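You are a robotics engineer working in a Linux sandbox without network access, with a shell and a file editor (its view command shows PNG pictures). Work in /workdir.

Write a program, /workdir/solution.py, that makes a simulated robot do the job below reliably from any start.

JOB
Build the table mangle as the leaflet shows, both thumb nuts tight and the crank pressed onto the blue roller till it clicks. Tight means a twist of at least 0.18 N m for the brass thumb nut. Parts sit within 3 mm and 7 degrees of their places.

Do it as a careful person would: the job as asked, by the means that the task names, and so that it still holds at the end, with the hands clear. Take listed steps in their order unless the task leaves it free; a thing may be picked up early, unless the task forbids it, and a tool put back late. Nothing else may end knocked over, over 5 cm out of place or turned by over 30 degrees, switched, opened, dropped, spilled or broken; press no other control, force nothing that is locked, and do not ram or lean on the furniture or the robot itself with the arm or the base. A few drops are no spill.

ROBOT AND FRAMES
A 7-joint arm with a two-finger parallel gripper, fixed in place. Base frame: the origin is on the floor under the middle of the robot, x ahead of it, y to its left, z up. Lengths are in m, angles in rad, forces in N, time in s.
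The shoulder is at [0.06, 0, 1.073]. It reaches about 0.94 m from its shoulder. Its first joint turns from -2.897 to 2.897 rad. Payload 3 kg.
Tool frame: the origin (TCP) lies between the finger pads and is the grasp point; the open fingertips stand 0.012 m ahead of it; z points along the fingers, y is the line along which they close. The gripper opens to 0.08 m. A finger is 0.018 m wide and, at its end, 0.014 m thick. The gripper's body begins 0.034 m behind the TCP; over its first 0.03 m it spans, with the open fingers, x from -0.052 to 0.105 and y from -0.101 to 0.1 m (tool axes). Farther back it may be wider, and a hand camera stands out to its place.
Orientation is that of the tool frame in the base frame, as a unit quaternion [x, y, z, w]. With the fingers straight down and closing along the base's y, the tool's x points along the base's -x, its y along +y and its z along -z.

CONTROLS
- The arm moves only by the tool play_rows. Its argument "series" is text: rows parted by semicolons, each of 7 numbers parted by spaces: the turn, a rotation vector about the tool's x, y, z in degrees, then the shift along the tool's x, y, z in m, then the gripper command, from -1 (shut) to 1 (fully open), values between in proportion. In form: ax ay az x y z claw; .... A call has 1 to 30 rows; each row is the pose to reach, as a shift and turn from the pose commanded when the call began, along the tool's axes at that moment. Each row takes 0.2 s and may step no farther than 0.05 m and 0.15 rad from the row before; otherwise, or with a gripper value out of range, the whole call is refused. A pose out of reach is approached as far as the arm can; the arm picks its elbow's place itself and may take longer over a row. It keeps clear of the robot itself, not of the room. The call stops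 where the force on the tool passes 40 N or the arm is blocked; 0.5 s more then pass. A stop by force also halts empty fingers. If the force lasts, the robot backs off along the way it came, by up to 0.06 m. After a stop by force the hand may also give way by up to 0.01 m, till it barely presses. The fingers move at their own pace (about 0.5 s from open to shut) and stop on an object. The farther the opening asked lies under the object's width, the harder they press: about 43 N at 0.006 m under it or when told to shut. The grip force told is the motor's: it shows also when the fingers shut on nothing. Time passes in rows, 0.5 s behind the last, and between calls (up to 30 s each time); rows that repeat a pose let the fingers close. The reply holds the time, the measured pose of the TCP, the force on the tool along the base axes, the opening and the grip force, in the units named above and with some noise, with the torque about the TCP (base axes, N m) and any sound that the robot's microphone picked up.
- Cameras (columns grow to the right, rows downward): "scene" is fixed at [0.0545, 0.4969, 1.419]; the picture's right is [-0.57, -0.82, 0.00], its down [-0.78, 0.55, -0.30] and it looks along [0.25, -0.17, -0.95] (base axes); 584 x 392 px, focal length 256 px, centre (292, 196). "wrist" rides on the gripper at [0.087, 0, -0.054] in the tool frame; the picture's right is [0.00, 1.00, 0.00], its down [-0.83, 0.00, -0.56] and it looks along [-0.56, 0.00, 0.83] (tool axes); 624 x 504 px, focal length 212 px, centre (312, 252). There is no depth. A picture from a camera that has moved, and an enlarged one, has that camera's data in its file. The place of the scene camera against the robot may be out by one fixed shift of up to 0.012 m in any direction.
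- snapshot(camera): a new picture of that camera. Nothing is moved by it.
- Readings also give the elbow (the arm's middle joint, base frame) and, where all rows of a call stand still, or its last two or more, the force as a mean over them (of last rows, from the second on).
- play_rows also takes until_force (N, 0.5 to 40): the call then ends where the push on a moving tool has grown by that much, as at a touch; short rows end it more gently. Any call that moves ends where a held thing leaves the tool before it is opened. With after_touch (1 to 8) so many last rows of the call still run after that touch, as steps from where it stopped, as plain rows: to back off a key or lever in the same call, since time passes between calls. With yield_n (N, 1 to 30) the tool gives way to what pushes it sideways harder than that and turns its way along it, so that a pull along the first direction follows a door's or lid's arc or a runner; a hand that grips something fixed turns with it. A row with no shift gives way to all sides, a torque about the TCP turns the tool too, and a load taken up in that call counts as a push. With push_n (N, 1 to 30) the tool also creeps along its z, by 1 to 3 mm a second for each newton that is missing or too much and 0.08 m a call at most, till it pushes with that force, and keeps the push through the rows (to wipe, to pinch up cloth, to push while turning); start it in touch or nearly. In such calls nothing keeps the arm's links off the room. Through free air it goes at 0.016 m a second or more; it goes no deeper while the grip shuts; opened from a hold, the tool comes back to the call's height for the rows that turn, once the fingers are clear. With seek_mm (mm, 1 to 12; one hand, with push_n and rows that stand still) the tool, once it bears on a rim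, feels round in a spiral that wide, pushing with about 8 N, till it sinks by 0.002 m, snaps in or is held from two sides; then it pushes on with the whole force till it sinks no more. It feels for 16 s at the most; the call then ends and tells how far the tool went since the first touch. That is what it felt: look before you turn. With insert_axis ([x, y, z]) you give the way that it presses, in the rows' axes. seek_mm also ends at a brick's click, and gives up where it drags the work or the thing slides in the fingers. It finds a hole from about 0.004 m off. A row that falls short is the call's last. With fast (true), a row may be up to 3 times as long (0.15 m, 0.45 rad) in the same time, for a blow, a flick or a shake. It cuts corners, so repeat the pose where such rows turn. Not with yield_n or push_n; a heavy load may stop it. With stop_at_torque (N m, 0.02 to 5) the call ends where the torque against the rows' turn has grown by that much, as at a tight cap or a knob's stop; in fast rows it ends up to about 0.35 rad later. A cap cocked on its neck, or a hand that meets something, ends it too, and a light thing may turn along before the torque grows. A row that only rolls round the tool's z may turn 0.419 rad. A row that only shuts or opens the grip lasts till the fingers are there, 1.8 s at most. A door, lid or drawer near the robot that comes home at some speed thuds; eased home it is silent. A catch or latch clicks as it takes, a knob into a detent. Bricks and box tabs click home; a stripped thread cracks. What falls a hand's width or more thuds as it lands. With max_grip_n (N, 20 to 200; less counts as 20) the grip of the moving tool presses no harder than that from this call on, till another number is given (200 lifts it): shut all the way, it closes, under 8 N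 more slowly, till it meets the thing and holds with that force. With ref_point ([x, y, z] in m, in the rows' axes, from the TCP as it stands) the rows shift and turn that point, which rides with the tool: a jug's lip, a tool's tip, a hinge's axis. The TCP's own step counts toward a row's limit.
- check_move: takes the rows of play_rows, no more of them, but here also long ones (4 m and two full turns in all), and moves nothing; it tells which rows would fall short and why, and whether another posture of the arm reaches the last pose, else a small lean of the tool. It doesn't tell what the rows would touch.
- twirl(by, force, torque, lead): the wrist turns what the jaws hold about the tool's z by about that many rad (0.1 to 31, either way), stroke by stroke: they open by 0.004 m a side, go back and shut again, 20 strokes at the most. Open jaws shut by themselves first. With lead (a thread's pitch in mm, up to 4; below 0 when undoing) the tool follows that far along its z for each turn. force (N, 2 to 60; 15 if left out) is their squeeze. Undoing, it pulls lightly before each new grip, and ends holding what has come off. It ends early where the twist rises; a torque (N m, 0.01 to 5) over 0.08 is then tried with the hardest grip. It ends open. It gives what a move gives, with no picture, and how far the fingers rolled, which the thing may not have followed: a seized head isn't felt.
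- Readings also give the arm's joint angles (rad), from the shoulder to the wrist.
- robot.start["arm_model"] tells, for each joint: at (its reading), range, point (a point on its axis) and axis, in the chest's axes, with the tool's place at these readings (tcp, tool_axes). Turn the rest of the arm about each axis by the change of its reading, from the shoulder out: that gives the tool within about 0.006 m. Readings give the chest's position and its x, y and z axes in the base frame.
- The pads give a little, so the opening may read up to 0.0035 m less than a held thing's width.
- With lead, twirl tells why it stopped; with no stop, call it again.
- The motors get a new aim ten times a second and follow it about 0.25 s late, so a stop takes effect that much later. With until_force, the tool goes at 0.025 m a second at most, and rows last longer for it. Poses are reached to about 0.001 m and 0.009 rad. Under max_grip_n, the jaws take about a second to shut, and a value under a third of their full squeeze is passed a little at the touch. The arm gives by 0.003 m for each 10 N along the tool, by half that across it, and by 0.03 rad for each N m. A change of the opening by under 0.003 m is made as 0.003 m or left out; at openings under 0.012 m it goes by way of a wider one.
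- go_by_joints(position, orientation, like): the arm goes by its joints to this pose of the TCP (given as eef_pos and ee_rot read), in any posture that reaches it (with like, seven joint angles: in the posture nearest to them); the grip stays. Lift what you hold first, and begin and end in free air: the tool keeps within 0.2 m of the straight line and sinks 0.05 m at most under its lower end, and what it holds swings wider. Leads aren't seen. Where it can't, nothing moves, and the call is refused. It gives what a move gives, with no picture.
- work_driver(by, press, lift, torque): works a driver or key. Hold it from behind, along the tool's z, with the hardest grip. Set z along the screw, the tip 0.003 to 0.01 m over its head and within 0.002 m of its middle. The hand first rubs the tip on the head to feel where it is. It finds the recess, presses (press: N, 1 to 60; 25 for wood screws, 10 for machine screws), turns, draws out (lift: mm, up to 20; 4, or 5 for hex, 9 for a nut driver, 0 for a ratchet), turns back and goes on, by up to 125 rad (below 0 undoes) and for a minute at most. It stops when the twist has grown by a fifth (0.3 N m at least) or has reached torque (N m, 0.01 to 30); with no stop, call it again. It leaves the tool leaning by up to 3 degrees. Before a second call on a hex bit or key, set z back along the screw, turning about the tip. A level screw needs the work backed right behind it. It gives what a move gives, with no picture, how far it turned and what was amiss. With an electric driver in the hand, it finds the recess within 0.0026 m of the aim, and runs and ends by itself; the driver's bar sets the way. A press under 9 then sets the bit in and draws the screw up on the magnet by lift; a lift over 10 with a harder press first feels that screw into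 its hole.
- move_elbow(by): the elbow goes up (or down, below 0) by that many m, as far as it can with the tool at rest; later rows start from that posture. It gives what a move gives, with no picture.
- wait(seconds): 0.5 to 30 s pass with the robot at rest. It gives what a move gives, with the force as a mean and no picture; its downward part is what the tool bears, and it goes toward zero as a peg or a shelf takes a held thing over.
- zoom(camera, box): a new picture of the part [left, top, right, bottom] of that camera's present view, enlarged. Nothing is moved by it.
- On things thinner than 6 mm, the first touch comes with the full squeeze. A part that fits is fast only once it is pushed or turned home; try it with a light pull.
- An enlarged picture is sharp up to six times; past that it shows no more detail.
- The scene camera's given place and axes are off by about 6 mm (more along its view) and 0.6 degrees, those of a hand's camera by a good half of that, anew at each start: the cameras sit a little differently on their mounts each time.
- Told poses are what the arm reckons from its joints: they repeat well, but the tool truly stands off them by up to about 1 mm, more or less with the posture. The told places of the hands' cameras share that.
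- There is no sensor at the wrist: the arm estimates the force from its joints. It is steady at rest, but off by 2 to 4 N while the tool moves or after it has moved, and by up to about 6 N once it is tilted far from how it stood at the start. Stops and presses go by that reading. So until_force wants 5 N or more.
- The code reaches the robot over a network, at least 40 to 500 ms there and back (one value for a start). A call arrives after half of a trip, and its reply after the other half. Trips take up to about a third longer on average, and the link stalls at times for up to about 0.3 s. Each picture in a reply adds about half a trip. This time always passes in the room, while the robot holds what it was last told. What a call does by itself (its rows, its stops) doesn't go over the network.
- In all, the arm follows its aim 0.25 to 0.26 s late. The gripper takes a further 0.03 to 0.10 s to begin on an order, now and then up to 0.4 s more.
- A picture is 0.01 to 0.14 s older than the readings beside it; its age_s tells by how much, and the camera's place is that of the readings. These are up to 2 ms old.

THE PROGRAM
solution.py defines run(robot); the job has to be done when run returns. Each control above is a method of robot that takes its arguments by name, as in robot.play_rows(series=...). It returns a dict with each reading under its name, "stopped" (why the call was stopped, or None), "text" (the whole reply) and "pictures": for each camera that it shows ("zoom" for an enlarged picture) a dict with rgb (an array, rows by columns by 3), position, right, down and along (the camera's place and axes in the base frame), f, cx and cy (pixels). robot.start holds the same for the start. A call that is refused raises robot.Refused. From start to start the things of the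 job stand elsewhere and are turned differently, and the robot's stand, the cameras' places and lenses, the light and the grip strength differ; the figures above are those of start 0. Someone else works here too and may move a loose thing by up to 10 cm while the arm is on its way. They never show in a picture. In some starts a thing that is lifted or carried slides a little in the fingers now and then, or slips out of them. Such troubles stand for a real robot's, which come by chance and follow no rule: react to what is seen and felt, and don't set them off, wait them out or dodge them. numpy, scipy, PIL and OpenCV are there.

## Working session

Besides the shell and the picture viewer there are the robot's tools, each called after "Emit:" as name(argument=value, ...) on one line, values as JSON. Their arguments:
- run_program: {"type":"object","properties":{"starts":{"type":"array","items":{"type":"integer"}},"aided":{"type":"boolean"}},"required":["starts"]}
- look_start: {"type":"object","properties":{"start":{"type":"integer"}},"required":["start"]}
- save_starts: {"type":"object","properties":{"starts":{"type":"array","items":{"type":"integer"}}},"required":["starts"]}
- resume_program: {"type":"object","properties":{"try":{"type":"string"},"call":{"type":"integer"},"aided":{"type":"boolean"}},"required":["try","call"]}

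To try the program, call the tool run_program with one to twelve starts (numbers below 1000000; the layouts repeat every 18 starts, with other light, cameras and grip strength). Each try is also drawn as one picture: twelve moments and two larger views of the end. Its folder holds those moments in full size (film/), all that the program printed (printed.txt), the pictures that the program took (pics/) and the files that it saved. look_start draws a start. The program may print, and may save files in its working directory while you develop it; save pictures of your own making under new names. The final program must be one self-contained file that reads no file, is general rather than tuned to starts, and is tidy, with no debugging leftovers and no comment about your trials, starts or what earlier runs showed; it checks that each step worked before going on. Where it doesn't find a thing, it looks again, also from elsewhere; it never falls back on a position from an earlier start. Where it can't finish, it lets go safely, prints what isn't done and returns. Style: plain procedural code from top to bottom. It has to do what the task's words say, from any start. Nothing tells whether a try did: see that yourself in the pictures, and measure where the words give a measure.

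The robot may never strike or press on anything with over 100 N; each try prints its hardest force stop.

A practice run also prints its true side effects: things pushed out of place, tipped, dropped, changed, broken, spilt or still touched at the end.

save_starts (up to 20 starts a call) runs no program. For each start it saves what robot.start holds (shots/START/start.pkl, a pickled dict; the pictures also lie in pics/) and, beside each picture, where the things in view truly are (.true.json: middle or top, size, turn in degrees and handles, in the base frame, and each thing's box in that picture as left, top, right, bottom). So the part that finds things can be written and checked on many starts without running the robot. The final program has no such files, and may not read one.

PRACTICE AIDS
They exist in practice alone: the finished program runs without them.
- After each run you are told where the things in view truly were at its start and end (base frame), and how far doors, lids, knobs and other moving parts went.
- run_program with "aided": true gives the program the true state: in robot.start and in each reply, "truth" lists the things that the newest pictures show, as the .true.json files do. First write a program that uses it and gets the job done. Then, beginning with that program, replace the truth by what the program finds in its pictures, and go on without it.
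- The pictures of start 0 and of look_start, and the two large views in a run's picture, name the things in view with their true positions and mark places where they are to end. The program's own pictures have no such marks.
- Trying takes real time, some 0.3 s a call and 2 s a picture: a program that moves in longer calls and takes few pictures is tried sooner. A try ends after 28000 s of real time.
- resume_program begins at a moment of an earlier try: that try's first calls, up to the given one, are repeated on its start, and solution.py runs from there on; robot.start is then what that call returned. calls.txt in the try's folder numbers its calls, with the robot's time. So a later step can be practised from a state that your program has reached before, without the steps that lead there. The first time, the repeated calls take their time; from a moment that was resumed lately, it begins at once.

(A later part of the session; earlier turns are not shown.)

```bash
cd /workdir && cat src/40_see.py src/45_frame.py src/50_find.py
```

```text
# ---------------------------------------------------------------- pictures, and fitting shapes to their edges

WRIST_SIZE = np.array([624, 504])


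@cache
def hand_shapes(opening):
    pads, fingers = hand_solids(opening)
    return make_shape(pads, 0.8), make_shape(fingers, 2.5)


def as_view(picture):
    """A picture with its camera's pose; for the hand's camera that is set right by the measured mount."""
    axes = Rotation.from_matrix(np.c_[picture["right"], picture["down"], picture["along"]]).as_matrix()
    told = pose(picture["position"], axes)
    tool = told @ inv(CAMERA)
    pads, fingers = hand_shapes(round(state.width, 1))
    return SimpleNamespace(rgb=picture["rgb"], soft=cv2.GaussianBlur(picture["rgb"].astype(np.float32), (0, 0), 0.8),
                           told=told, camera=told @ state.mount, tool=tool, f=picture["f"], pads=pads,
                           centre=np.array([picture["cx"], picture["cy"]]), screens=[(fingers, tool), (BODY, tool)])


def project(view, points):
    Q = apply(inv(view.camera), points)
    return Q[..., :2] / np.maximum(Q[..., 2:], 0.01) * view.f + view.centre


def rays_to_height(view, pixels, z):
    """Where the pixels' rays meet the level z."""
    flat = (np.asarray(pixels) - view.centre) / view.f
    ray = np.concatenate([flat, np.ones_like(flat[..., :1])], -1) @ view.camera[:3, :3].T
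    return view.camera[:3, 3] + ray * (z - view.camera[2, 3]) / np.minimum(ray[..., 2:], -0.02)


def sample(image, pixels):
    at = (pixels - 0.5).astype(np.float32)
    return cv2.remap(image, at[..., 0], at[..., 1], cv2.INTER_LINEAR, borderMode=cv2.BORDER_REPLICATE)


def inside(view, pixels, border=4):
    return ((pixels > border) & (pixels < np.array(view.rgb.shape[1::-1]) - border)).all(-1)


def photo(points, margin=8):
    """A picture of the hand's camera, enlarged so that it just holds the points and a margin in millimetres."""
    Q = apply(inv(state.tool @ CAMERA @ state.mount), np.reshape(points, (-1, 3)))
    scale = state.focal / np.maximum(Q[:, 2:], 0.03)
    pixels = Q[:, :2] * scale + WRIST_SIZE / 2
    low = np.clip((pixels - margin * MM * scale).min(0), 0, WRIST_SIZE)
    high = np.clip((pixels + margin * MM * scale).max(0), 0, WRIST_SIZE)
    half = WRIST_SIZE / 2 * np.clip(((high - low) / WRIST_SIZE).max(), 1 / 6, 0.95)
    middle = np.clip((low + high) / 2, half, WRIST_SIZE - half)
    reply = state.robot.zoom(camera="wrist", box=[int(round(v)) for v in (*(middle - half), *(middle + half))])
    return as_view(reply["pictures"]["zoom"])


def edge_points(shape, T, view, screens):
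    """The shape's edge points that show: in the camera's frame, in pixels, and their normals in the picture."""
    index = seen_edges(shape, T, view.camera[:3, 3], screens)
    to_camera = inv(view.camera) @ T
    Q = apply(to_camera, shape["p"][index])
    flat = Q[:, :2] / np.maximum(Q[:, 2:], 0.01)
    along = shape["along"][index] @ to_camera[:3, :3].T
    normal = unit(along[:, :2] - flat * along[:, 2:])[:, ::-1] * [-1, 1]
    pixels = flat * view.f + view.centre
    keep = inside(view, pixels) & (Q[:, 2] > 0.02)
    return Q[keep], pixels[keep], normal[keep]


def nearest_edges(view, pixels, normal, reach):
    """How many pixels along its normal each point lies from a picture edge, and that edge's contrast."""
    steps = np.arange(-reach - 2, reach + 3)
    across = pixels[:, None] + steps[None, :, None] * normal[:, None]
    sideways = normal[:, None, ::-1] * [-1, 1]
    profile = sum(sample(view.soft, across + k * sideways) for k in (-2, 0, 2)) / 3
    slope = np.linalg.norm(profile[:, 2:] - profile[:, :-2], axis=2) / 2
    before, here, after = slope[:, :-2], slope[:, 1:-1], slope[:, 2:]
    contrast = ((here >= before) & (here > after)) * here / (profile[:, 2:-2].mean(2) + 25)
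    best = (np.minimum(contrast, 0.15) * np.exp(-0.5 * (steps[2:-2] / (0.6 * reach)) ** 2)).argmax(1)
    pick = np.arange(len(best)), best
    between = 0.5 * (before - after)[pick] / np.minimum((before - 2 * here + after)[pick], -1e-6)
    return steps[2:-2][best] + np.clip(between, -0.5, 0.5), contrast[pick]


def trust(mm, degrees, axes=np.eye(3)):
    """The weight of a belief about a pose that holds to so many millimetres and degrees along the axes."""
    spread = np.r_[np.broadcast_to(mm, 3) * MM, np.radians(np.broadcast_to(degrees, 3))]
    both_axes = np.kron(np.eye(2), axes[:3, :3])
    return both_axes @ np.diag(spread ** -2.0) @ both_axes.T


def fit(shape, T, views, belief, reaches=(3, 2, 1.5, 1, 0.7, 0.5), screens=(), anchor=None):
    """Draws a shape onto the edges in the views, searching so many millimetres round it in turn.
    Gives the pose, the share of the shape's edge points that lie on a picture edge, and the pose's weight."""
    anchor = T if anchor is None else anchor
    for reach_mm in reaches:
        H, b, hits = np.zeros((6, 6)), np.zeros(6), [np.zeros(5)]
        for view in views:
            Q, pixels, normal = edge_points(shape, T, view, [*view.screens, *screens])
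            if len(Q) < 5:
                continue
            per_mm = view.f * MM / np.median(Q[:, 2])
            reach = max(3, int(reach_mm * per_mm))
            offset, contrast = nearest_edges(view, pixels, normal, reach)
            rate = np.c_[normal, -(normal * Q[:, :2]).sum(1) / Q[:, 2]] * (view.f / Q[:, 2:]) @ view.camera[:3, :3].T
            J = np.c_[rate, np.cross(apply(view.camera, Q) - T[:3, 3], rate)]
            weight = np.clip((contrast - 0.01) / 0.04, 0, 1) / (1 + (offset / (0.4 * reach)) ** 2) / 4
            H += J.T @ (J * weight[:, None])
            b += J.T @ (weight * offset)
            hits.append(np.clip((contrast - 0.015) / 0.03, 0, 1) * (np.abs(offset) < max(1.3, 0.4 * per_mm)))
        T = nudge(T, np.linalg.solve(H + belief, b + belief @ gap(anchor, T)))
    return T, np.concatenate(hits).mean(), H


def best_fit(shape, guesses, views, belief, reaches, screens=()):
    return max((fit(shape, T, views, belief, reaches, screens) for T in guesses), key=lambda result: result[1])


def silhouette(view, shape, T):
    mask = np.zeros(view.rgb.shape[:2], np.uint8)
    for solid in shape["solids"]:
        pixels = np.clip(project(view, apply(T, solid)) - 0.5, -4000, 4000)
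        cv2.fillConvexPoly(mask, cv2.convexHull(np.int32(pixels * 8)), 1, shift=3)
    return mask


def edge_maps(view, shrink):
    """For eight directions of an edge's normal, how surely one lies at each pixel of the shrunk picture."""
    small = cv2.resize(view.rgb.astype(np.float32), None, fx=1 / shrink, fy=1 / shrink, interpolation=cv2.INTER_AREA)
    small = cv2.GaussianBlur(small, (0, 0), 0.8)
    down, right = np.gradient(small, axis=(0, 1))
    a = np.arange(8)[:, None, None, None] * np.pi / 8
    slope = np.linalg.norm(np.cos(a) * right + np.sin(a) * down, axis=3)
    return np.clip((slope / (small.mean(2) + 25) - 0.02) / 0.08, 0, 1) * (slope / (slope.max(0) + 1e-6)) ** 6


def search(shape, guesses, view, cell, window, keep, tint=None):
    """Slides each guess over the picture, in steps of cell and by up to window millimetres; gives the best few as
    (score, pose). With a tint, the pixels of the right colour, the shape's first solid has to lie on those."""
    middle, body = shape["corners"].mean(0), shape["solids"][0]
    core = 0.3 * body.mean(0) + 0.7 * body[::1 + len(body) // 12]
    if not guesses:
        return []
    per_mm = view.f * MM / np.median([apply(inv(view.camera) @ T, middle)[2] for T in guesses[::7]])
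    shrink = max(1, cell * per_mm)
    reach = int(window * per_mm / shrink) + 1
    maps = edge_maps(view, shrink)
    tint = np.ones_like(maps[0]) if tint is None else cv2.resize(np.float32(tint), maps.shape[:0:-1])
    maps = np.pad([*maps, tint], ((0, 0), (reach + 1,) * 2, (reach + 1,) * 2)).astype(np.float32)
    slides = np.mgrid[-reach:reach + 1, -reach:reach + 1].reshape(2, -1).T

    def slid(layers, pixels):
        column, row = (pixels / shrink).astype(int).T + reach + 1
        at = np.ravel_multi_index((layers, row, column), maps.shape, mode="clip")
        return maps.take(at[:, None] + slides @ [1, maps.shape[2]], mode="clip").mean(0)

    found = []
    for T in guesses:
        _, pixels, normal = edge_points(shape, T, view, ())
        if len(pixels) < 20:
            continue
        some = np.linspace(0, len(pixels) - 1, min(len(pixels), 90)).astype(int)
        direction = np.round(np.arctan2(normal[some, 1], normal[some, 0]) * 8 / np.pi).astype(int) % 8
        scores = slid(direction, pixels[some]) * (0.2 + 0.8 * slid(8, project(view, apply(T, core))))
        centre = apply(T, middle)
        moved = rays_to_height(view, project(view, centre) + slides[scores.argmax()] * shrink, centre[2])
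        found.append((scores.max(), pose(moved - centre) @ T))
    return sorted(found, key=lambda item: -item[0])[:keep]

# ---------------------------------------------------------------- finding the frame and measuring the camera's mount

def red_patches(view, size):
    """The pixels that have the frame's red all round them."""
    r, g, b = np.moveaxis(view.soft + 8, -1, 0)
    red = (r > 1.55 * g) & (np.abs(g - b) < 0.3 * (r - g))
    return cv2.erode(red.astype(np.uint8), np.ones((size, size), np.uint8)) > 0


def bench_heading(pictures):
    """In which direction from the shoulder the red parts lie, going by the first pictures."""
    points = [state.tool[:3, 3]]
    for view in map(as_view, pictures.values()):
        pixels = np.argwhere(red_patches(view, 3))[:, ::-1]
        points += list(rays_to_height(view, pixels, state.shoulder[2] - 0.32))
    return np.mean(np.percentile([heading(point - state.shoulder) for point in points], (2, 70)))


def frame_guesses(view):
    """Poses that the frame may have, going by the largest red patches in a view from well above it."""
    rows, columns = np.nonzero(red_patches(view, 13))
    cells, counts = np.unique(np.c_[columns, rows] // 36, axis=0, return_counts=True)
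    seeds = (cells[np.argsort(-counts)[:8]] + 0.5) * 36
    return [pose(rays_to_height(view, seed, view.camera[2, 3] - depth)) @ turn(Z, yaw)
            for seed in seeds for depth in (0.41, 0.45, 0.49) for yaw in range(0, 360, 8)]


def adjust_mount(frame_fits, pad_fits):
    """Sets the camera's mount and the frame's pose so that all the fits, each a (view, pose, weight), agree."""
    terms = []
    for fits, doubt in (frame_fits, trust(0.5, 0.08)), (pad_fits, trust(0.1, 0.5)):
        for view, T, H in fits:
            weight = np.linalg.inv(np.linalg.inv(H + trust(50, 20)) + np.linalg.inv(doubt))
            terms.append((view, inv(view.camera) @ T, np.linalg.cholesky(weight).T, fits is pad_fits))

    def misses(d):
        mount, frame = nudge(np.eye(4), d[:6]), nudge(state.frame, d[6:])
        rows = [root @ gap(view.told @ mount @ seen, view.tool if pads else frame) for view, seen, root, pads in terms]
        return np.concatenate(rows + [np.sqrt(trust(4, 0.5)) @ d[:6], frame[:2, 2] / np.radians(0.02)])

    d = least_squares(misses, np.zeros(12), x_scale=MM).x
    state.mount, state.frame = nudge(np.eye(4), d[:6]), nudge(state.frame, d[6:])
    return misses(d)


def calibrate(frame_views, pad_views):
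    """Measures the mount from views of the frame and of the finger pads; gives the worst share of edges found."""
    frame_fits, pad_fits = [], []
    for wide in True, True, True, False, False:
        shares = []
        for fits, views in (frame_fits, frame_views), (pad_fits, pad_views):
            fits.clear()
            for view in views:
                view.camera = view.told @ state.mount
                if views is frame_views:
                    shape, middle, offsets = FRAME, state.frame, box((-4, 4), (-4, 4), (0,))
                    belief, reaches = trust(10, 2), (8, 6, 4, 3, 2, 1.5, 1)[0 if wide else 4:]
                else:
                    view.screens = []
                    shape, middle, offsets = view.pads, view.tool, box((-3, 3), (-2, 0, 2), range(-8, 9, 2))
                    belief, reaches = trust(3, 0.5), (2, 1.5, 1, 0.7, 0.5, 0.3)[0 if wide else 3:]
                guesses = [middle] + [middle @ shift(*offset) for offset in offsets if wide]
                T, share, H = best_fit(shape, guesses, [view], belief, reaches)
                fits.append((view, T, H))
                shares.append(share)
            misses = adjust_mount(frame_fits, pad_fits)
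        log('calibrated', np.round(shares, 2), 'chi %.0f' % (misses ** 2).sum(), g6(state.mount, np.eye(4))) if not wide else None  # dev
    return min(shares)

# ---------------------------------------------------------------- finding the loose parts

SMALL = "brass bearing", "black bearing", "thumb nut", "spring"
LARGE = "feed shelf", "gutter", "top bar", "plain roller", "blue roller"
YAWS = {"thumb nut": (0, 15), "spring": (0,), "brass bearing": range(0, 180, 12), "black bearing": range(0, 180, 12),
        "crank": range(0, 360, 8), "blue roller": range(0, 360, 4)}


def in_frame(points):
    """Points in the frame's millimetres."""
    return apply(inv(state.frame), points) / MM


def middle_of(name):
    return SHAPES[name]["span"].mean(0)


def ground_at(points):
    """The height of the board or the table under the points."""
    flat = in_frame(points)[..., :2]
    on_board = ((flat > BOARD_SPAN[:, 0]) & (flat < BOARD_SPAN[:, 1])).all(-1)
    return state.frame[2, 3] - BOARD_HEIGHT * MM * ~on_board


def resting(name, T, spot):
    """The part, turned like T, let down with its middle over a spot."""
    T = pose(spot - T[:3, :3] @ middle_of(name), T[:3, :3])
    corners = apply(T, SHAPES[name]["corners"])
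    return pose([0, 0, (ground_at(corners) - corners[:, 2]).max()]) @ T


def usual_turns(name):
    sides = (np.eye(4), turn(X, 180)) if name == "crank" else (np.eye(4),)
    return [turn(Z, yaw) @ side for side in sides for yaw in YAWS.get(name, range(0, 180, 4))]


def all_turns(name):
    """Turns that cover every way in which a small part can lie."""
    k = np.arange(170) + 0.5
    ups = [turn(Y, np.degrees(np.arccos(1 - 2 * i / 170))) @ turn(Z, 137.508 * i) for i in k]
    if name in ("thumb nut", "spring"):
        return [inv(up) for up in ups if name != "spring" or up[2, 2] > -0.1]
    return [turn(Z, yaw) @ up for up in ups if up[2, 1] >= 0 for yaw in range(0, 360, 15)]


def board_colour(view):
    pixels = project(view, apply(state.frame, box(range(-390, 460, 15), range(-265, -60, 15), (0,)) * MM))
    return np.median(sample(view.soft, pixels[inside(view, pixels)][None])[0], axis=0)


def tinted(name, pixels):
    """Which pixels have the part's colour, going by the board's grey."""
    r, g, b = np.moveaxis(pixels / state.grey, -1, 0)
    warm, light = (r - b) / (r + b + 0.3), (r + g + b) / 3
    red = (r > 1.5 * g) & (np.abs(g - b) < 0.35 * (r - g))
    grey, yellow = np.abs(warm) < 0.13, ((warm > 0.13) | (warm > 0.03) & (light > 1.6)) & ~red
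    black = grey & (light < 0.9)
    return {"gutter": grey, "spring": grey, "top bar": red, "blue roller": warm < -0.13, "black bearing": black,
            "crank": yellow | black}.get(name, yellow)


def colour_share(name, view, T):
    """How much of the part's outline is filled with the part's colour."""
    mask = cv2.erode(silhouette(view, SHAPES[name], T), np.ones((3, 3), np.uint8)) > 0
    for screen, place in view.screens:
        mask &= silhouette(view, screen, place) == 0
    return tinted(name, view.soft[mask]).mean() if mask.any() else 0


def widened(mask, pixels):
    size = 2 * int(round(pixels)) + 1
    return cv2.dilate(mask.astype(np.uint8), cv2.getStructuringElement(cv2.MORPH_ELLIPSE, (size, size))) > 0


def scale_of(view):
    """Pixels for each millimetre on the board."""
    return view.f * MM / (view.camera[2, 3] - state.frame[2, 3])


def stray_edges(view, things):
    """The pixels of sharp edges on the work area that no known thing accounts for."""
    pixels = np.dstack(np.meshgrid(*map(np.arange, view.rgb.shape[1::-1]))) + 0.5
    x, y, _ = np.moveaxis(in_frame(rays_to_height(view, pixels, state.frame[2, 3])), -1, 0)
    inward = np.minimum(np.minimum(x - BOARD_SPAN[0, 0], BOARD_SPAN[0, 1] - x),
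                        np.minimum(y - BOARD_SPAN[1, 0], BOARD_SPAN[1, 1] - y))
    known = np.abs(inward - 2) < 3
    for shape, T in [(FRAME, state.frame), (HOLDERS, state.frame), *view.screens, *things]:
        known |= silhouette(view, shape, T) > 0
    detail = np.linalg.norm(view.soft - cv2.GaussianBlur(view.soft, (0, 0), 1.2), axis=2)
    sharp = detail > 0.06 * (view.soft.mean(2) + 25)
    work_area = (np.abs(x - 30) < 500) & (y > -312) & (y < np.where(x < -260, 130, 62))
    return sharp & work_area & ~widened(known, 3.5 * scale_of(view))


def over_board(view, mask):
    """The pixels of a mask as points just over the board."""
    return rays_to_height(view, np.argwhere(mask)[:, ::-1] + 0.5, state.frame[2, 3] + 8 * MM)


def lead_of(name):
    """How much better an odd pose has to fit than the usual one; a spring's coils offer edges everywhere."""
    return 0.14 if name == "spring" else 0.06


def refine(name, guesses, views, screens):
    """The best of the guesses, drawn onto the views, with the share of its edges and colour that they bear out."""
    if not guesses:
        return None, 0, 0
    shape, level = SHAPES[name], trust((6, 6, 0.3), (0.1, 0.1, 8))
    reaches = np.array([3, 2.5, 2, 1.5, 1, 0.7]) * (2.2 if name in LARGE else 1.5 if name == "crank" else 1)
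    T, share, _ = best_fit(shape, guesses, views, level, reaches, screens)
    if name in LARGE:
        guesses = [T] + [slid for _, slid in search(shape, [T], views[0], 1.5, 45, 1, tinted(name, views[0].soft))]
        T, share, _ = best_fit(shape, guesses, views, level, reaches[2:], screens)
    leaning = best_fit(shape, [T, *guesses], views, trust((6, 6, 3), 3 if name in LARGE else 8), reaches, screens)
    if leaning[1] > share + lead_of(name):
        T, share, _ = leaning
    return T, share, colour_share(name, views[0], T)


def guess_near(name, turns, spot, window, view, keep):
    guesses = [resting(name, T, spot) for T in turns]
    return search(SHAPES[name], guesses, view, 1 if name in SMALL else 2, window, keep, tinted(name, view.soft))


def large_parts(views, names, things):
    """The best match in the views for each of the named large parts, if it is good enough."""
    hunches = {name: [] for name in names}
    for view in views:
        points = over_board(view, stray_edges(view, things))
        cells, counts = np.unique(np.round(points[:, :2] / 0.09), axis=0, return_counts=True)
        for x, y in cells[counts > 25 * scale_of(view) ** 2] * 0.09:
            for name in names:
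                found = guess_near(name, usual_turns(name), np.array([x, y, state.frame[2, 3]]), 50, view, 2)
                hunches[name] += [(score, T, view) for score, T in found]
    matches = []
    for name in names:
        for _, T, view in sorted(hunches[name], key=lambda hunch: -hunch[0])[:8]:
            spot = apply(T, middle_of(name))
            others = [other for other in views if other is not view and inside(other, project(other, spot), 30)]
            T, edges, colour = refine(name, [T], [view] + others, things)
            shown = max(inside(v, project(v, apply(T, SHAPES[name]["p"]))).mean() for v in views)
            matches.append((edges * min(colour / 0.8, 1) * shown, name, T))
    found = {}
    for score, name, T in sorted(matches, key=lambda match: -match[0]):
        if score > 0.4 and all(clearance(SHAPES[name], T, SHAPES[other], place) > -4 for other, place in found.items()):
            if name not in found: log('   large %s %.2f' % (name, score), in_frame(apply(T, middle_of(name))).round())  # dev
            found.setdefault(name, T)
    return [Part(name, T) for name, T in found.items()]


def small_spots(views, things):
    """Where something lies that is not among the known things, the plainest first: its place, its length
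    and how much of it has the colour of each kind of part."""
    patches = []
    for view in views:
        stray = stray_edges(view, things)
        count, labels = cv2.connectedComponents(widened(stray, 4.5 * scale_of(view)).astype(np.uint8))
        patches += [(view, stray & (labels == k)) for k in range(1, count)]
    spots = []
    for view, mask in sorted(patches, key=lambda patch: -patch[1].sum() / scale_of(patch[0]) ** 2):
        points = over_board(view, mask)
        (x, y), sides, _ = cv2.minAreaRect(np.float32(points[:, :2] / MM))
        place = np.array([x * MM, y * MM, ground_at(np.array([x * MM, y * MM, 0])) + 8 * MM])
        if len(points) > 20 * scale_of(view) ** 2 and min(sides) > 7:
            if all(np.linalg.norm(place - other.place) > max(18, 0.4 * other.length) * MM for other in spots):
                spots.append(SimpleNamespace(place=place, length=max(sides), area=len(points) / scale_of(view) ** 2,
                                             tints={name: tinted(name, view.soft[mask]).mean() for name in SHAPES}))
    return spots
```

```bash
cd /workdir && cat src/55_room.py src/60_look.py src/65_survey.py
```

```text
# ---------------------------------------------------------------- room for the hand, and ways through it

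AMPLE = 30


def clearance(shape, T, other, place):
    """Millimetres between two shapes (a little less near corners), up to AMPLE; below zero they overlap."""
    least = AMPLE
    to_other = inv(place) @ T
    for moved, fixed, between in (shape, other, to_other), (other, shape, inv(to_other)):
        low, high = fixed["span"] + [[-AMPLE * MM], [AMPLE * MM]]
        corners = apply(between, moved["box"])
        if (corners.min(0) > high).any() or (corners.max(0) < low).any():
            return AMPLE
        points = apply(between, moved["skin"])
        points = points[((points > low) & (points < high)).all(1)]
        if len(points):
            least = min(least, -depth_in(fixed, points).max() / MM)
    return least


def ground():
    """The board, the table, the walls at its ends and what stands behind the board."""
    return [(shape, state.frame) for shape in (BOARD, TABLE, BACKDROP, *WALLS)]


def placed(parts):
    return [(SHAPES[part.name], part.T) for part in parts]


def standing(but=None):
    """The parts, the frame and the board's holders, as (shape, pose)."""
    return placed(part for part in state.built + state.loose if part is not but) + [
        (FRAME, state.frame), (HOLDERS, state.frame)]


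def least_room(shape, T, things):
    return min([AMPLE] + [clearance(shape, T, *thing) for thing in things])


def hand_room(tool, opening, but=None):
    """The hand's least clearance; the fingers may come close to the ground and to the part named."""
    return min(least_room(PALM, tool, ground() + standing()),
               least_room(hand_shapes(round(opening))[1], tool, standing(but)))


def free_room(tool):
    """The least clearance of the hand and of what it holds."""
    things = ground() + standing()
    moving = [(PALM, tool), (hand_shapes(round(max(state.width, state.opening)))[1], tool)]
    if state.held:
        moving.append((SHAPES[state.held.name], tool @ state.held.T))
    return min(least_room(shape, T, things) for shape, T in moving)


def in_reach(*tools):
    return reach_margins(tools)[1].min() > 0.08


def arm_follows(path):
    return track(path, state.joints)[1] > min(0.04, joint_margin(state.joints) - 0.02)


def raise_elbow():
    """The elbow drifts aside as the arm goes to and fro; this brings it up again."""
    upright, margin = elbow_up(state.tool)
    sunk = np.diff(arm_chain([state.joints, upright[0]])[2][:, 3, 2])[0]
    if sunk > 0.012 and margin[0] > 0.1 and abs(state.joints[4]) < 1.5:
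        note(state.robot.move_elbow(by=float(sunk)))
        log('elbow %.3f' % sunk, state.joints, g6(state.tool, state.aim))  # dev


def glide(goal):
    """Goes straight to a pose, well above everything."""
    for path in crossings(state.aim, goal):
        if arm_follows(path):
            return follow(path)
    raise Trouble("the arm cannot get to a pose")


def keeps_clear(start, path, room):
    return all(free_room(T) >= room for A, B in zip([start] + path, path) for T in line(A, B, 20, 8))


def way_to(goal):
    """The lowest way to a pose that keeps clear of everything: up, across and down."""
    at_start, at_goal = (min(18, free_room(T) - 1.5) for T in (state.aim, goal))
    straight = line(state.aim, goal, 15)
    if max(distance(state.aim, goal)) < 20 and keeps_clear(state.aim, straight, min(at_start, at_goal)):
        return straight
    lowest = max(state.aim[2, 3], goal[2, 3])
    for z in lowest, *np.arange(lowest + 0.02, max(lowest + 0.07, state.frame[2, 3] + 0.36), 0.02):
        start, end = at_height(state.aim, z), at_height(goal, z)
        up, down = line(state.aim, start, 30), line(end, goal, 25)
        for across in crossings(start, end) if in_reach(end) else ():
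            if arm_follows(up + across + down):
                if keeps_clear(start, across, 18) and keeps_clear(state.aim, up, min(at_start, 3)) \
                        and keeps_clear(end, down, min(at_goal, 8)):
                    return up + across + down
                break
    raise Trouble("no clear way was found")


def travel(goal):
    if free_room(state.aim) > 15:
        raise_elbow()
    follow(way_to(goal))


def draw_back():
    """Leaves a tight place by the way that the hand came in."""
    if state.way_back is not None:
        (way, start), state.way_back = state.way_back, None
        move(pose(way * max(0, (start - state.aim)[:3, 3] @ way)) @ state.aim, step=10)

# ---------------------------------------------------------------- looking

def pointing_down(yaw, tilt=0):
    """Fingers down, the camera's side toward the heading yaw; a tilt above zero lifts the camera's side."""
    return turn(Z, yaw) @ turn(X, 180) @ turn(Y, tilt)


def extent(name, T):
    return apply(T, SHAPES[name]["box"])


def in_sight(points, tool, but=None):
    """The share of the points that nothing hides from the hand's camera."""
    eye = (tool @ CAMERA)[:3, 3]
    hidden = np.zeros(len(points), bool)
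    for shape, T in standing(but):
        if shape is not HOLDERS:
            hidden |= hidden_by(shape, apply(inv(T), points), apply(inv(T), eye))
    return 1 - hidden.mean()


def look_at(spot, radius, part=None, unlike=None):
    """Two pictures of a spot's surroundings, from two places a little apart that show most of the part there.
    Unlike is a view from whose side they are not to be taken."""
    points = spot + box((-radius, radius), (-radius, radius), (-8, 12)) * MM
    targets = spot + box((-8, 8), (-8, 8), (6,)) * MM
    if part:
        skin = SHAPES[part.name]["skin"]
        targets = apply(part.T, skin[::1 + len(skin) // 40])
    options = []
    for height in np.array([0, 45, 110]) + max(140, 1.6 * radius):
        for slant in 22, 40:
            for yaw in range(0, 360, 30):
                eye = pose(spot) @ turn(Z, yaw) @ shift(height * np.tan(np.radians(slant)), 0, height)
                if unlike is None or unit(unlike.camera[:2, 3] - spot[:2]) @ eye[:2, 0] < 0.2:
                    pair = [eye @ shift(y=side * 0.28 * height) @ pointing_down(0) @ pose(-CAMERA[:3, 3]) for side in ENDS]
                    options.append(SimpleNamespace(cost=height + 3 * slant, pair=pair))
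    joints, margins = elbow_up([option.pair for option in options])
    for option, q, margin in zip(options, joints[::2], margins.reshape(-1, 2)):
        option.cost += 25 * abs(q[6] - state.joints[6]) if margin.min() > 0.08 else np.inf
    best, least = None, np.inf
    for option in sorted(options, key=lambda option: option.cost):
        if option.cost >= least:
            break
        cost = option.cost + 300 * sum(1 - in_sight(targets, tool, part) for tool in option.pair)
        if cost < least and all(free_room(tool) > 22 for tool in option.pair):
            best, least = option, cost
    if best is None:
        raise Trouble("there is no clear view of a part")
    views = []
    for tool in sorted(best.pair, key=lambda tool: distance(tool, state.aim)[0]):
        travel(tool)
        views.append(photo(points, 0))
    return views


def find_frame():
    """Looks down on the bench till the frame shows, then measures it and the camera's mount from three sides."""
    bench = bench_heading(state.robot.start["pictures"])
    for aside, out in (0, 440), (18, 390), (-18, 390), (0, 480), (40, 310), (-40, 310):
        above = pose(state.shoulder) @ turn(Z, bench + aside) @ shift(out, 0, 50) @ pointing_down(180, out / 20 - 12)
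        glide(above)
        view = photo(apply(above, box((-900, 900), (-900, 900), (100,)) * MM))
        guesses = [T for _, T in search(ROUGH_FRAME, frame_guesses(view), view, 4, 50, 6)]
        if not guesses:
            continue
        rough, share, _ = best_fit(FRAME, guesses, [view], trust(30, (0.3, 0.3, 8)), (14, 12, 10, 8, 6, 6))
        log('overview', bench, aside, share)  # dev
        if share > 0.6 and measure_frame(pose(rough[:3, 3]) @ turn(Z, heading(rough[:, 0]))):
            return
    state.frame = None
    raise Trouble("the mangle's frame was not found")


def measure_frame(rough):
    facing = heading(state.shoulder - rough[:3, 3])
    front = heading(-rough[:, 1])
    front += 180 * (np.cos(np.radians(front - facing)) < 0)
    frame_views, pad_views = [], []
    for side in 0, -70, 70:
        tool = pose(rough[:3, 3]) @ turn(Z, front) @ shift(15, 0, 290) @ pointing_down(side)
        if not in_reach(tool):
            return False
        glide(tool)
        frame_views.append(photo(apply(rough, FRAME["corners"]), 8 if side else 22))
        if side:
            set_opening(70 if side < 0 else 30)
            pad_views.append(photo(apply(state.tool, hand_shapes(round(state.width))[0]["corners"]), 8))
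            state.opening = FULL_OPENING
        else:
            guesses = [raised(rough, z) @ shift(y=-9) @ turn(Z, half + yaw) @ shift(y=9)
                       for z in range(-36, 37, 9) for half in (0, 180) for yaw in range(-6, 7, 2)]
            guesses = [T for _, T in search(ROUGH_FRAME, guesses, frame_views[0], 2, 30, 4)]
            rough, share, _ = best_fit(FRAME, guesses, frame_views, trust(20, (1, 1, 5)), (6, 4, 3, 2, 1.5))
            if share < 0.6:
                return False
    state.frame = rough
    return calibrate(frame_views, pad_views) > 0.5


def survey_views(aside):
    """Three overlapping pictures of the whole board from above; the camera stands aside by so many millimetres."""
    views = []
    for x in sorted((-270, 30, 320), reverse=bool(in_frame(state.tool[:3, 3])[0] > 30)):
        tools = [state.frame @ shift(x * inward + aside, y, 360) @ pointing_down(-90, tilt) @ pose(-CAMERA[:3, 3])
                 for inward, y, tilt in ((1, -160, 20), (1, -170, 10), (0.85, -190, 0), (0.7, -220, 0))]
        travel(next((tool for tool in tools if in_reach(tool)), tools[-1]))
        views.append(photo(apply(state.frame, box((x - 225, x + 225), (-335, 110), (0,)) * MM), 0))
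    return views

# ---------------------------------------------------------------- keeping track of the loose parts

def radius_of(name):
    return np.linalg.norm(np.diff(SHAPES[name]["span"], axis=0)) / 2 / MM


def centre_of(part):
    return apply(part.T, middle_of(part.name))


def lean_of(name, T):
    """Degrees by which a part leans out of the way that it usually lies."""
    if name.endswith("roller"):
        return abs(tilt_of(T[:3, 0]) - 90)
    lean = tilt_of(T[:3, 2])
    return min(lean, 180 - lean) if name in ("spring", "crank") else lean


def missing():
    """The names of the parts whose whereabouts are not known."""
    names = [step.name for step in STEPS]
    for part in state.built + state.loose + [state.held] * bool(state.held):
        names.remove(part.name)
    return list(dict.fromkeys(names))


def at_heights(name, T, view):
    """Poses that look alike in a view: the part a little higher or lower on its line of sight."""
    ray = apply(T, middle_of(name)) - view.camera[:3, 3]
    return [pose(ray / ray[2] * mm * MM) @ T for mm in (0, -4, 4, -8, 8)]


def plausible(part, views, but):
    """Whether a part could lie there: mostly in sight, not in another part and not sunk in the ground."""
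    shape = SHAPES[part.name]
    points = apply(part.T, shape["skin"][::1 + len(shape["skin"]) // 40])
    others = placed(other for other in state.built + state.loose if other is not but)
    return (max(in_sight(points, view.tool, but) for view in views) > 0.6
            and least_room(shape, part.T, ground()[:2] + others) > -3.5)


def best_match(names, spot, views, but=None):
    """Which of the named parts lies near a spot, and how, with the share of it that the views bear out."""
    best, most = None, 0.5
    for turns in usual_turns, all_turns:
        for name in [name for name in names if turns is usual_turns or name in SMALL]:
            window = 40 if name == "crank" and not but else 16
            if turns is usual_turns:
                guesses = [T for _, T in guess_near(name, turns(name), spot, window, views[0], 4)]
            else:
                guesses = [T for view in views for _, guess in guess_near(name, turns(name), spot, window, view, 5)
                           for T in at_heights(name, guess, view)]
            T, edges, colour = refine(name, guesses + ([but.T] if but else []), views, standing(but))
            score = edges * min(colour / 0.8, 1)
            if T is not None: log('   %s %s e%.2f c%.2f lean %.0f' % (name, turns.__name__[0], edges, colour, lean_of(name, T)), plausible(Part(name, T), views, but))  # dev
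            if score > most + lead_of(name) * bool(best and turns is all_turns) and plausible(Part(name, T), views, but):
                best, most = Part(name, T), score
        if most > 0.78:
            break
    if best and best.name == "spring" and best.T[2, 2] < 0:
        best.T = best.T @ shift(z=24) @ turn(X, 180)
    seen_log(best, most, spot, views)  # dev
    return best, most


def locate(part):
    """Measures how a loose part lies, from a second side if need be; forgets it where it is gone."""
    views = [None]
    for _ in range(2):
        views = look_at(centre_of(part), radius_of(part.name) + 10, part, views[0])
        match, score = best_match([part.name], centre_of(part), views, part)
        if score > 0.58:
            part.T = match.T
            return
    state.loose.remove(part)
    raise Trouble("the %s is no longer where it was" % part.name)


def still_there(part, views):
    views = sorted(views, key=lambda view: np.linalg.norm(project(view, centre_of(part)) - WRIST_SIZE / 2))[:1]
    T, edges, colour = refine(part.name, [part.T], views, standing(part))
    log('   still', part.name, '%.2f %.2f' % (edges, colour), '%.1f' % distance(T, part.T)[0])  # dev
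    return edges * min(colour / 0.6, 1) > 0.4 and distance(T, part.T)[0] < 7


def survey():
    """Looks over the whole board for the missing parts, each time from a little elsewhere,
    and goes close to whatever lies there unexplained."""
    state.opening = FULL_OPENING
    views = survey_views((0, -70, 70)[state.surveys % 3])
    state.surveys += 1
    state.grey = np.median([board_colour(view) for view in views], axis=0)
    keep_views(views, 'wide')  # dev
    state.loose = [part for part in state.loose if still_there(part, views)]
    state.loose += large_parts(views, [name for name in missing() if name in LARGE], placed(state.built + state.loose))
    log('survey, large done; missing', missing())  # dev
    tried, doubtful = [], []
    while wanted := [name for name in missing() if name not in LARGE]:
        spot = next((spot for spot in small_spots(views, placed(state.built + state.loose))
                     if all(np.linalg.norm(spot.place - place) > 10 * MM for place in tried)), None)
        if spot is None:
            break
        tried.append(spot.place)
        names = [name for name in wanted if spot.tints[name] > (0.15 if name == "black bearing" else 0.4)]
        log('spot', in_frame(spot.place).round(), 'len %.0f area %.0f' % (spot.length, spot.area), names)  # dev
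        if names:
            match, score = best_match(names, spot.place, look_at(spot.place, 70 if "crank" in names else 36))
            if match:
                (state.loose if score > 0.68 else doubtful).append(match)
    for match in doubtful:
        if match.name in missing() and least_room(SHAPES[match.name], match.T, placed(state.loose)) > -3:
            state.loose.append(match)
    log('survey done; missing', missing())  # dev
```

```bash
cd /workdir && cat src/70_grip.py
```

```text
# ---------------------------------------------------------------- taking hold of parts and putting them down

HOVER = 38


def around(count):
    return [turn(Z, 180 * k / count)[:3, 0] for k in range(count)]


def grip_spots(name):
    """Where a part can be gripped from above: (point, line of closing, width, tilts of the tool, cost)."""
    slight, wide = (0, 8, 16, -8, -16, 26), (0, 10, -10, 15, -15, 25, -25, -30, 35, 46)
    if name in ("gutter", "plain roller", "blue roller", "top bar"):
        z, width = {"gutter": (18, 55.4), "top bar": (22.5, 13.8)}.get(name, (0, 38))
        return [((x, 0, z), Y, width, slight, abs(x) / 5) for x in (0, 12, -12, 22, -22, 31, -31)]
    if name.endswith("bearing"):
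        peg = [((0, 0, 27.5), X, 9, (0, 10, -10, 15, -15), 0)] if name == "black bearing" else []
        return peg + [((0, y, 7), X, 23, wide, abs(y)) for y in (0, 3, -3)] + [((0, 0, 7), Y, 27.8, wide, 12)]
    if name == "spring":
        return [((0, 0, z), axis, 17.6, wide, cost) for z, cost in ((18, 0), (12, 10)) for axis in around(8)]
    if name == "thumb nut":
        return [((0, 0, 10.5), turn(Z, 15)[:3, :3] @ axis, 25, wide, 0) for axis in around(6)]
    if name == "crank":
        return [((x, 0, 0), Y, 22, tilts, 5 - x + cost) for x in (1, 3, 5)
                for tilts, cost in (((-16, -22, -28), 0), ((0, 16, 22, 28), 25))]
    return [((0, 0, 53), Y, 43.8, slight, 0)]


def squared_up(held, point, axis):
    """How a part lies in the hand once the jaws have closed on it along an axis through a point."""
    across = held[:3, :3] @ axis
    spot = apply(held, np.array(point) * MM)
    straight = Rotation.align_vectors([Y * np.sign(across[1])], [across])[0].as_matrix()
    return pose(spot * [1, 0, 1], straight) @ pose(-spot) @ held


def grip_at(part, tool, point, axis, width, cost, back=Z):
    return SimpleNamespace(tool=tool, point=point, axis=axis, width=width, cost=cost, back=back,
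                           held=squared_up(inv(tool) @ part.T, point, axis))


def within_reach(grips):
    """Those grips that the arm reaches, the plainest first."""
    if not grips:
        return []
    joints, margins = reach_margins([(grip.tool, raised(grip.tool, HOVER), pose(grip.back * HOVER * MM) @ grip.tool)
                                     for grip in grips])
    margins = margins.reshape(-1, 3).min(1)
    for grip, q, margin in zip(grips, joints[::3], margins):
        grip.cost += abs(q[6] - 0.8) + 30 * max(0, 0.2 - margin)
    return sorted((grip for grip, margin in zip(grips, margins) if margin > 0.08), key=lambda grip: grip.cost)


def top_grips(part):
    """Ways to take a part from above as it lies."""
    grips = []
    for point, axis, width, tilts, cost in grip_spots(part.name):
        across = part.T[:3, :3] @ axis
        for side in (90, -90) if abs(across[2]) < 0.55 else ():
            for tilt in tilts:
                tool = pose(apply(part.T, np.array(point) * MM)) @ pointing_down(heading(across) + side, tilt)
                tips = apply(tool, hand_shapes(round(width + 6))[0]["corners"])
                tool = pose([0, 0, max(0, (ground_at(tips) - tips[:, 2]).max() + 1.5 * MM)]) @ tool
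                grips.append(grip_at(part, tool, point, axis, width, cost + abs(tilt) / 4 + 20 * abs(across[2])))
    return within_reach(grips)


def leg_grips(shelf):
    """Ways to take the feed shelf by a leg, from the side: in its place the rollers leave no room above it."""
    grips = []
    for side in TWO_WAYS:
        for end in ENDS:
            leg = side @ shift(end * 65, 0, 29)
            tool = leg @ turn(Z, end * 25) @ shift(y=-6) @ pointing_down(90, 62)
            grips.append(grip_at(shelf, shelf.T @ tool, leg[:3, 3] / MM, tool[:3, 1], 16, 0, -(shelf.T @ tool)[:3, 2]))
    return within_reach(grips)


def pick_room(part, grip):
    """Sets how far the jaws open for a grip, and gives the hand's clearance on the way in to it."""
    tools = [pose(grip.back * mm * MM) @ grip.tool for mm in (0, 12, HOVER)]
    room, grip.opening = max((min(play, *(hand_room(tool, grip.width + 2 * play, part) for tool in tools)),
                              grip.width + 2 * play) for play in (7, 4))
    return room


def best_of(options, room_for, enough):
    """The option with the least cost, where each millimetre of room short of enough costs dearly."""
    best, least = None, np.inf
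    for option in sorted(options, key=lambda option: option.cost):
        if option.cost >= least:
            break
        room = room_for(option)
        cost = option.cost + 6 * max(0, enough - room)
        if room > 1 and cost < least:
            best, least = option, cost
    return best


def seat_for(held, width, step):
    """The step's place, among its like turns, that leaves the hand most room, and that room."""
    best = None, -1
    tools = [[state.frame @ pose(step.way * back * MM) @ seat @ inv(held) for back in (0, -step.depth / 2, -step.depth)]
             for seat in step.seats]
    joints, margins = reach_margins(tools)
    for seat, path, q, margin in zip(step.seats, tools, joints[::3], margins.reshape(-1, 3)):
        if margin.min() > 0.08 and tilt_of(-path[0][:3, 2]) < step.lean:
            room = min(hand_room(tool, width + 6) for tool in path)
            room = min(room, 12) - 0.1 * abs(q[6] - 0.8)
            best = max(best, (seat, room), key=lambda option: option[1])
    return best


def plan_grip(part, step):
    """A grip in which the part can be put in its place."""
    def room_for(grip):
        room = pick_room(part, grip)
        return min(room + 4, seat_for(grip.held, grip.width, step)[1]) if room > 1.5 else 0

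    if lean_of(part.name, part.T) > (5 if part.name in (*SMALL, "feed shelf") else 10):
        return None
    return best_of(leg_grips(part) if part.name == "feed shelf" else top_grips(part), room_for, 9)


def way_down(name, held, width):
    """How to hold the tool to set a held part down on the origin, and what that costs: mainly the lean left over."""
    options = []
    for tilt in range(-36, 65, 2):
        tool = pointing_down(0, tilt)
        corners = apply(tool @ held, SHAPES[name]["corners"])
        tool = pose(-np.r_[apply(tool @ held, middle_of(name))[:2], corners[:, 2].min()]) @ tool
        fall = max(0, 1 - apply(tool, hand_shapes(round(width + 10))[1]["corners"])[:, 2].min() / MM,
                   3 - apply(tool, PALM["corners"])[:, 2].min() / MM)
        options.append((lean_of(name, tool @ held) + 4 * fall + abs(tilt) / 20, raised(tool, fall)))
    return min(options, key=lambda option: option[0])


def plan_shift(part):
    """A grip in which the part can be set down elsewhere, as upright as may be."""
    grips = top_grips(part)
    for grip in grips:
        grip.cost += 1.5 * way_down(part.name, grip.held, grip.width)[0]
    return best_of(grips, lambda grip: pick_room(part, grip), 4)


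def check_again(part):
    """A last look from close by; sets the part's pose right, or forgets it where it is no longer there."""
    view = photo(extent(part.name, part.T), 5)
    T, share, _ = fit(SHAPES[part.name], part.T, [view], trust((1.5, 1.5, 0.7), (0.5, 0.5, 2)), screens=standing(part))
    log('hover fit %.2f' % share, g6(T, part.T)); show(view, part.name, T)  # dev
    if share < 0.45 or distance(T, part.T)[0] > 4:
        state.loose.remove(part)
        raise Trouble("the %s is no longer where it was" % part.name)
    moved, part.T = T @ inv(part.T), T
    return moved


def look_in_hand(doubt):
    """Measures how the part lies between the fingers. It is taken to lie as believed, within the doubt,
    unless the picture clearly shows that it has slid or swung."""
    held = state.held
    view = photo(extent(held.name, state.tool @ held.T), 8)
    shape, screens = SHAPES[held.name], standing()
    free, reaches = trust((2, 0.2, 2), (0.6, 2, 0.6), view.tool), (3, 2, 1.5, 1, 0.7, 0.5)
    T, share, _ = fit(shape, view.tool @ held.T, [view], doubt, reaches[1:], screens)
    for along, down, swings in ((-3, 0, 3), (0, 3), (-8, 0, 8)), (range(-10, 11, 4), (0, 4, 8, 12), range(-60, 61, 10)):
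        guesses = [view.tool @ shift(x, 0, z) @ turn(Y, a) @ held.T for x in along for z in down for a in swings]
        if len(guesses) > 20:
            guesses = sorted(guesses, key=lambda guess: -fit(shape, guess, [view], free, (3, 2))[1])[:8]
        slid = best_fit(shape, guesses, [view], free, reaches, screens)
        log('in hand %.2f/%.2f w %.1f' % (share, slid[1], state.width), g6(inv(view.tool) @ T, held.T), g6(inv(view.tool) @ slid[0], held.T))  # dev
        if slid[1] > share + 0.14:
            T, share, _ = slid
        if share > 0.55:
            break
    show(view, held.name, T)  # dev
    if share < 0.35:
        raise Trouble("the %s does not lie in the hand as it should" % held.name)
    held.T = inv(view.tool) @ T


def close_on(tool, back, width):
    """Feels the open hand in to a pose and shuts it on something of that width."""
    state.way_back = back, state.aim
    move(pose(back * (HOVER - 8) * MM) @ tool, step=15)
    if feel(tool, -back, 8, HOVER) > 2:
        raise Trouble("the fingers met something on their way in")
    opening = state.opening
    set_opening(0)
    log('gripped w %.1f of %.1f F' % (state.width, width), state.force.round(1), g6(state.tool, tool))  # dev
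    if not -4 < state.width - width < 2.5:
        set_opening(opening)
        raise Trouble("the jaws did not close on the part as they should")


def pick(part, grip):
    log('grip', part.name, np.round(grip.point), grip.axis, 'tilt %.0f' % np.degrees(np.arcsin(grip.tool[2, 0])), grip.opening)  # dev
    state.opening = grip.opening
    travel(pose(grip.back * HOVER * MM) @ grip.tool)
    close_on(check_again(part) @ grip.tool, grip.back, grip.width)
    state.loose.remove(part)
    state.held = SimpleNamespace(name=part.name, width=grip.width, tries=0,
                                 T=squared_up(inv(state.tool) @ part.T, grip.point, grip.axis))
    state.way_back = Z, raised(state.aim, HOVER)
    look_in_hand(trust((1, 1, 0.2), (0.2, 0.2, 1)))
    draw_back()


def let_go(play=3):
    """Opens the jaws a little; gives the part as it was left."""
    held, state.held = state.held, None
    part = Part(held.name, state.tool @ held.T)
    set_opening(held.width + 2 * play)
    return part


def levelled(name, T):
    """A part as it comes to rest on the board when it is let go in a pose."""
    up = T[:3, 2] * (np.sign(T[2, 2]) if name in ("spring", "crank") else 1)
    R = Rotation.align_vectors([Z], [up])[0].as_matrix() if lean_of(name, T) < 45 else np.eye(3)
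    return resting(name, pose(R=R) @ T, apply(T, middle_of(name)))


def free_places(held):
    """Tool poses that set the held part down on a free spot of the board, the handiest first."""
    drop = way_down(held.name, held.T, held.width)[1]
    spots = apply(state.frame, box(range(-350, 420, 30), range(-240, 0, 30), (0,)) * MM)
    taken = np.vstack([apply(T, shape["skin"][::5]) for shape, T in standing()])
    room = np.array([np.linalg.norm(taken[:, :2] - spot[:2], axis=1).min() / MM for spot in spots])
    tools = np.array([pose(spot) @ turn(Z, yaw) @ drop for spot in spots[room > 40] for yaw in range(0, 360, 30)])
    joints, margins = reach_margins(tools)
    costs = (np.linalg.norm(tools[:, :2, 3] - state.aim[:2, 3], axis=1) / MM / 8 + 5 * np.abs(joints[:, 6] - 0.8)
             - 100 * np.minimum(margins, 0.35) - np.repeat(np.minimum(room[room > 40], 40 + 1.3 * radius_of(held.name)), 12))
    return [tools[k] for k in np.argsort(costs) if margins[k] > 0.1]


def put_down():
    """Sets the held part down on a free spot from which it can be taken to its place."""
    held = state.held
    step = next(step for step in STEPS if step.name == held.name)
    best, tested = None, 0
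    for tool in free_places(held):
        part = Part(held.name, levelled(held.name, tool @ held.T))
        hand = [PALM, hand_shapes(round(held.width + 10))[1]]
        if (ground_at(extent(part.name, part.T)).min() == state.frame[2, 3] and in_reach(raised(tool, 2 * HOVER))
                and least_room(SHAPES[part.name], part.T, standing()) > 18
                and all(least_room(shape, tool, standing()) > 10 for shape in hand)):
            state.loose.append(part)
            handy = lean_of(part.name, part.T) > 45 or plan_grip(part, step)
            state.loose.remove(part)
            best, tested = tool if handy or best is None else best, tested + 1
            if handy or tested > 40:
                break
    if best is None:
        raise Trouble("there is no free spot for the %s" % held.name)
    log('put down', held.name, in_frame(best[:3, 3]), 'tilt %.0f' % np.degrees(np.arcsin(best[2, 0])), 'lean %.0f' % lean_of(held.name, best @ held.T), 'tested', tested)  # dev
    travel(raised(best, 20))
    state.way_back = Z, state.aim
    feel(best, -Z, 7, HOVER)
    part = let_go(5)
    state.loose.append(Part(part.name, levelled(part.name, part.T)))
    state.way_back = -state.aim[:3, 2], state.aim @ shift(z=-HOVER)
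    draw_back()


def in_the_way(part):
    """A neighbour without which the part could be taken."""
    others = [other for other in state.loose if other is not part]
    for other in sorted(others, key=lambda other: np.linalg.norm(centre_of(other) - centre_of(part)))[:5]:
        state.loose.remove(other)
        grip = plan_shift(part)
        state.loose.append(other)
        if grip and plan_shift(other):
            return other
    raise Trouble("the hand cannot get at the %s" % part.name)


def fetch(step):
    """Finds a part for the step and takes it; one that lies badly, or is in the way, is first set down elsewhere."""
    for _ in range(5):
        if missing():
            survey()
        parts = [part for part in state.loose if part.name == step.name]
        if not parts:
            raise Trouble("no %s was found" % step.name)
        part = min(parts, key=lambda part: lean_of(part.name, part.T) // 5 - 0.01 * in_frame(centre_of(part))[0] / 100)
        locate(part)
        if grip := plan_grip(part, step):
            return pick(part, grip)
        if not (grip := plan_shift(part)):
            part = in_the_way(part)
            locate(part)
            grip = plan_shift(part)
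        if grip:
            pick(part, grip)
            put_down()
    raise Trouble("the %s could not be laid handy" % step.name)
```

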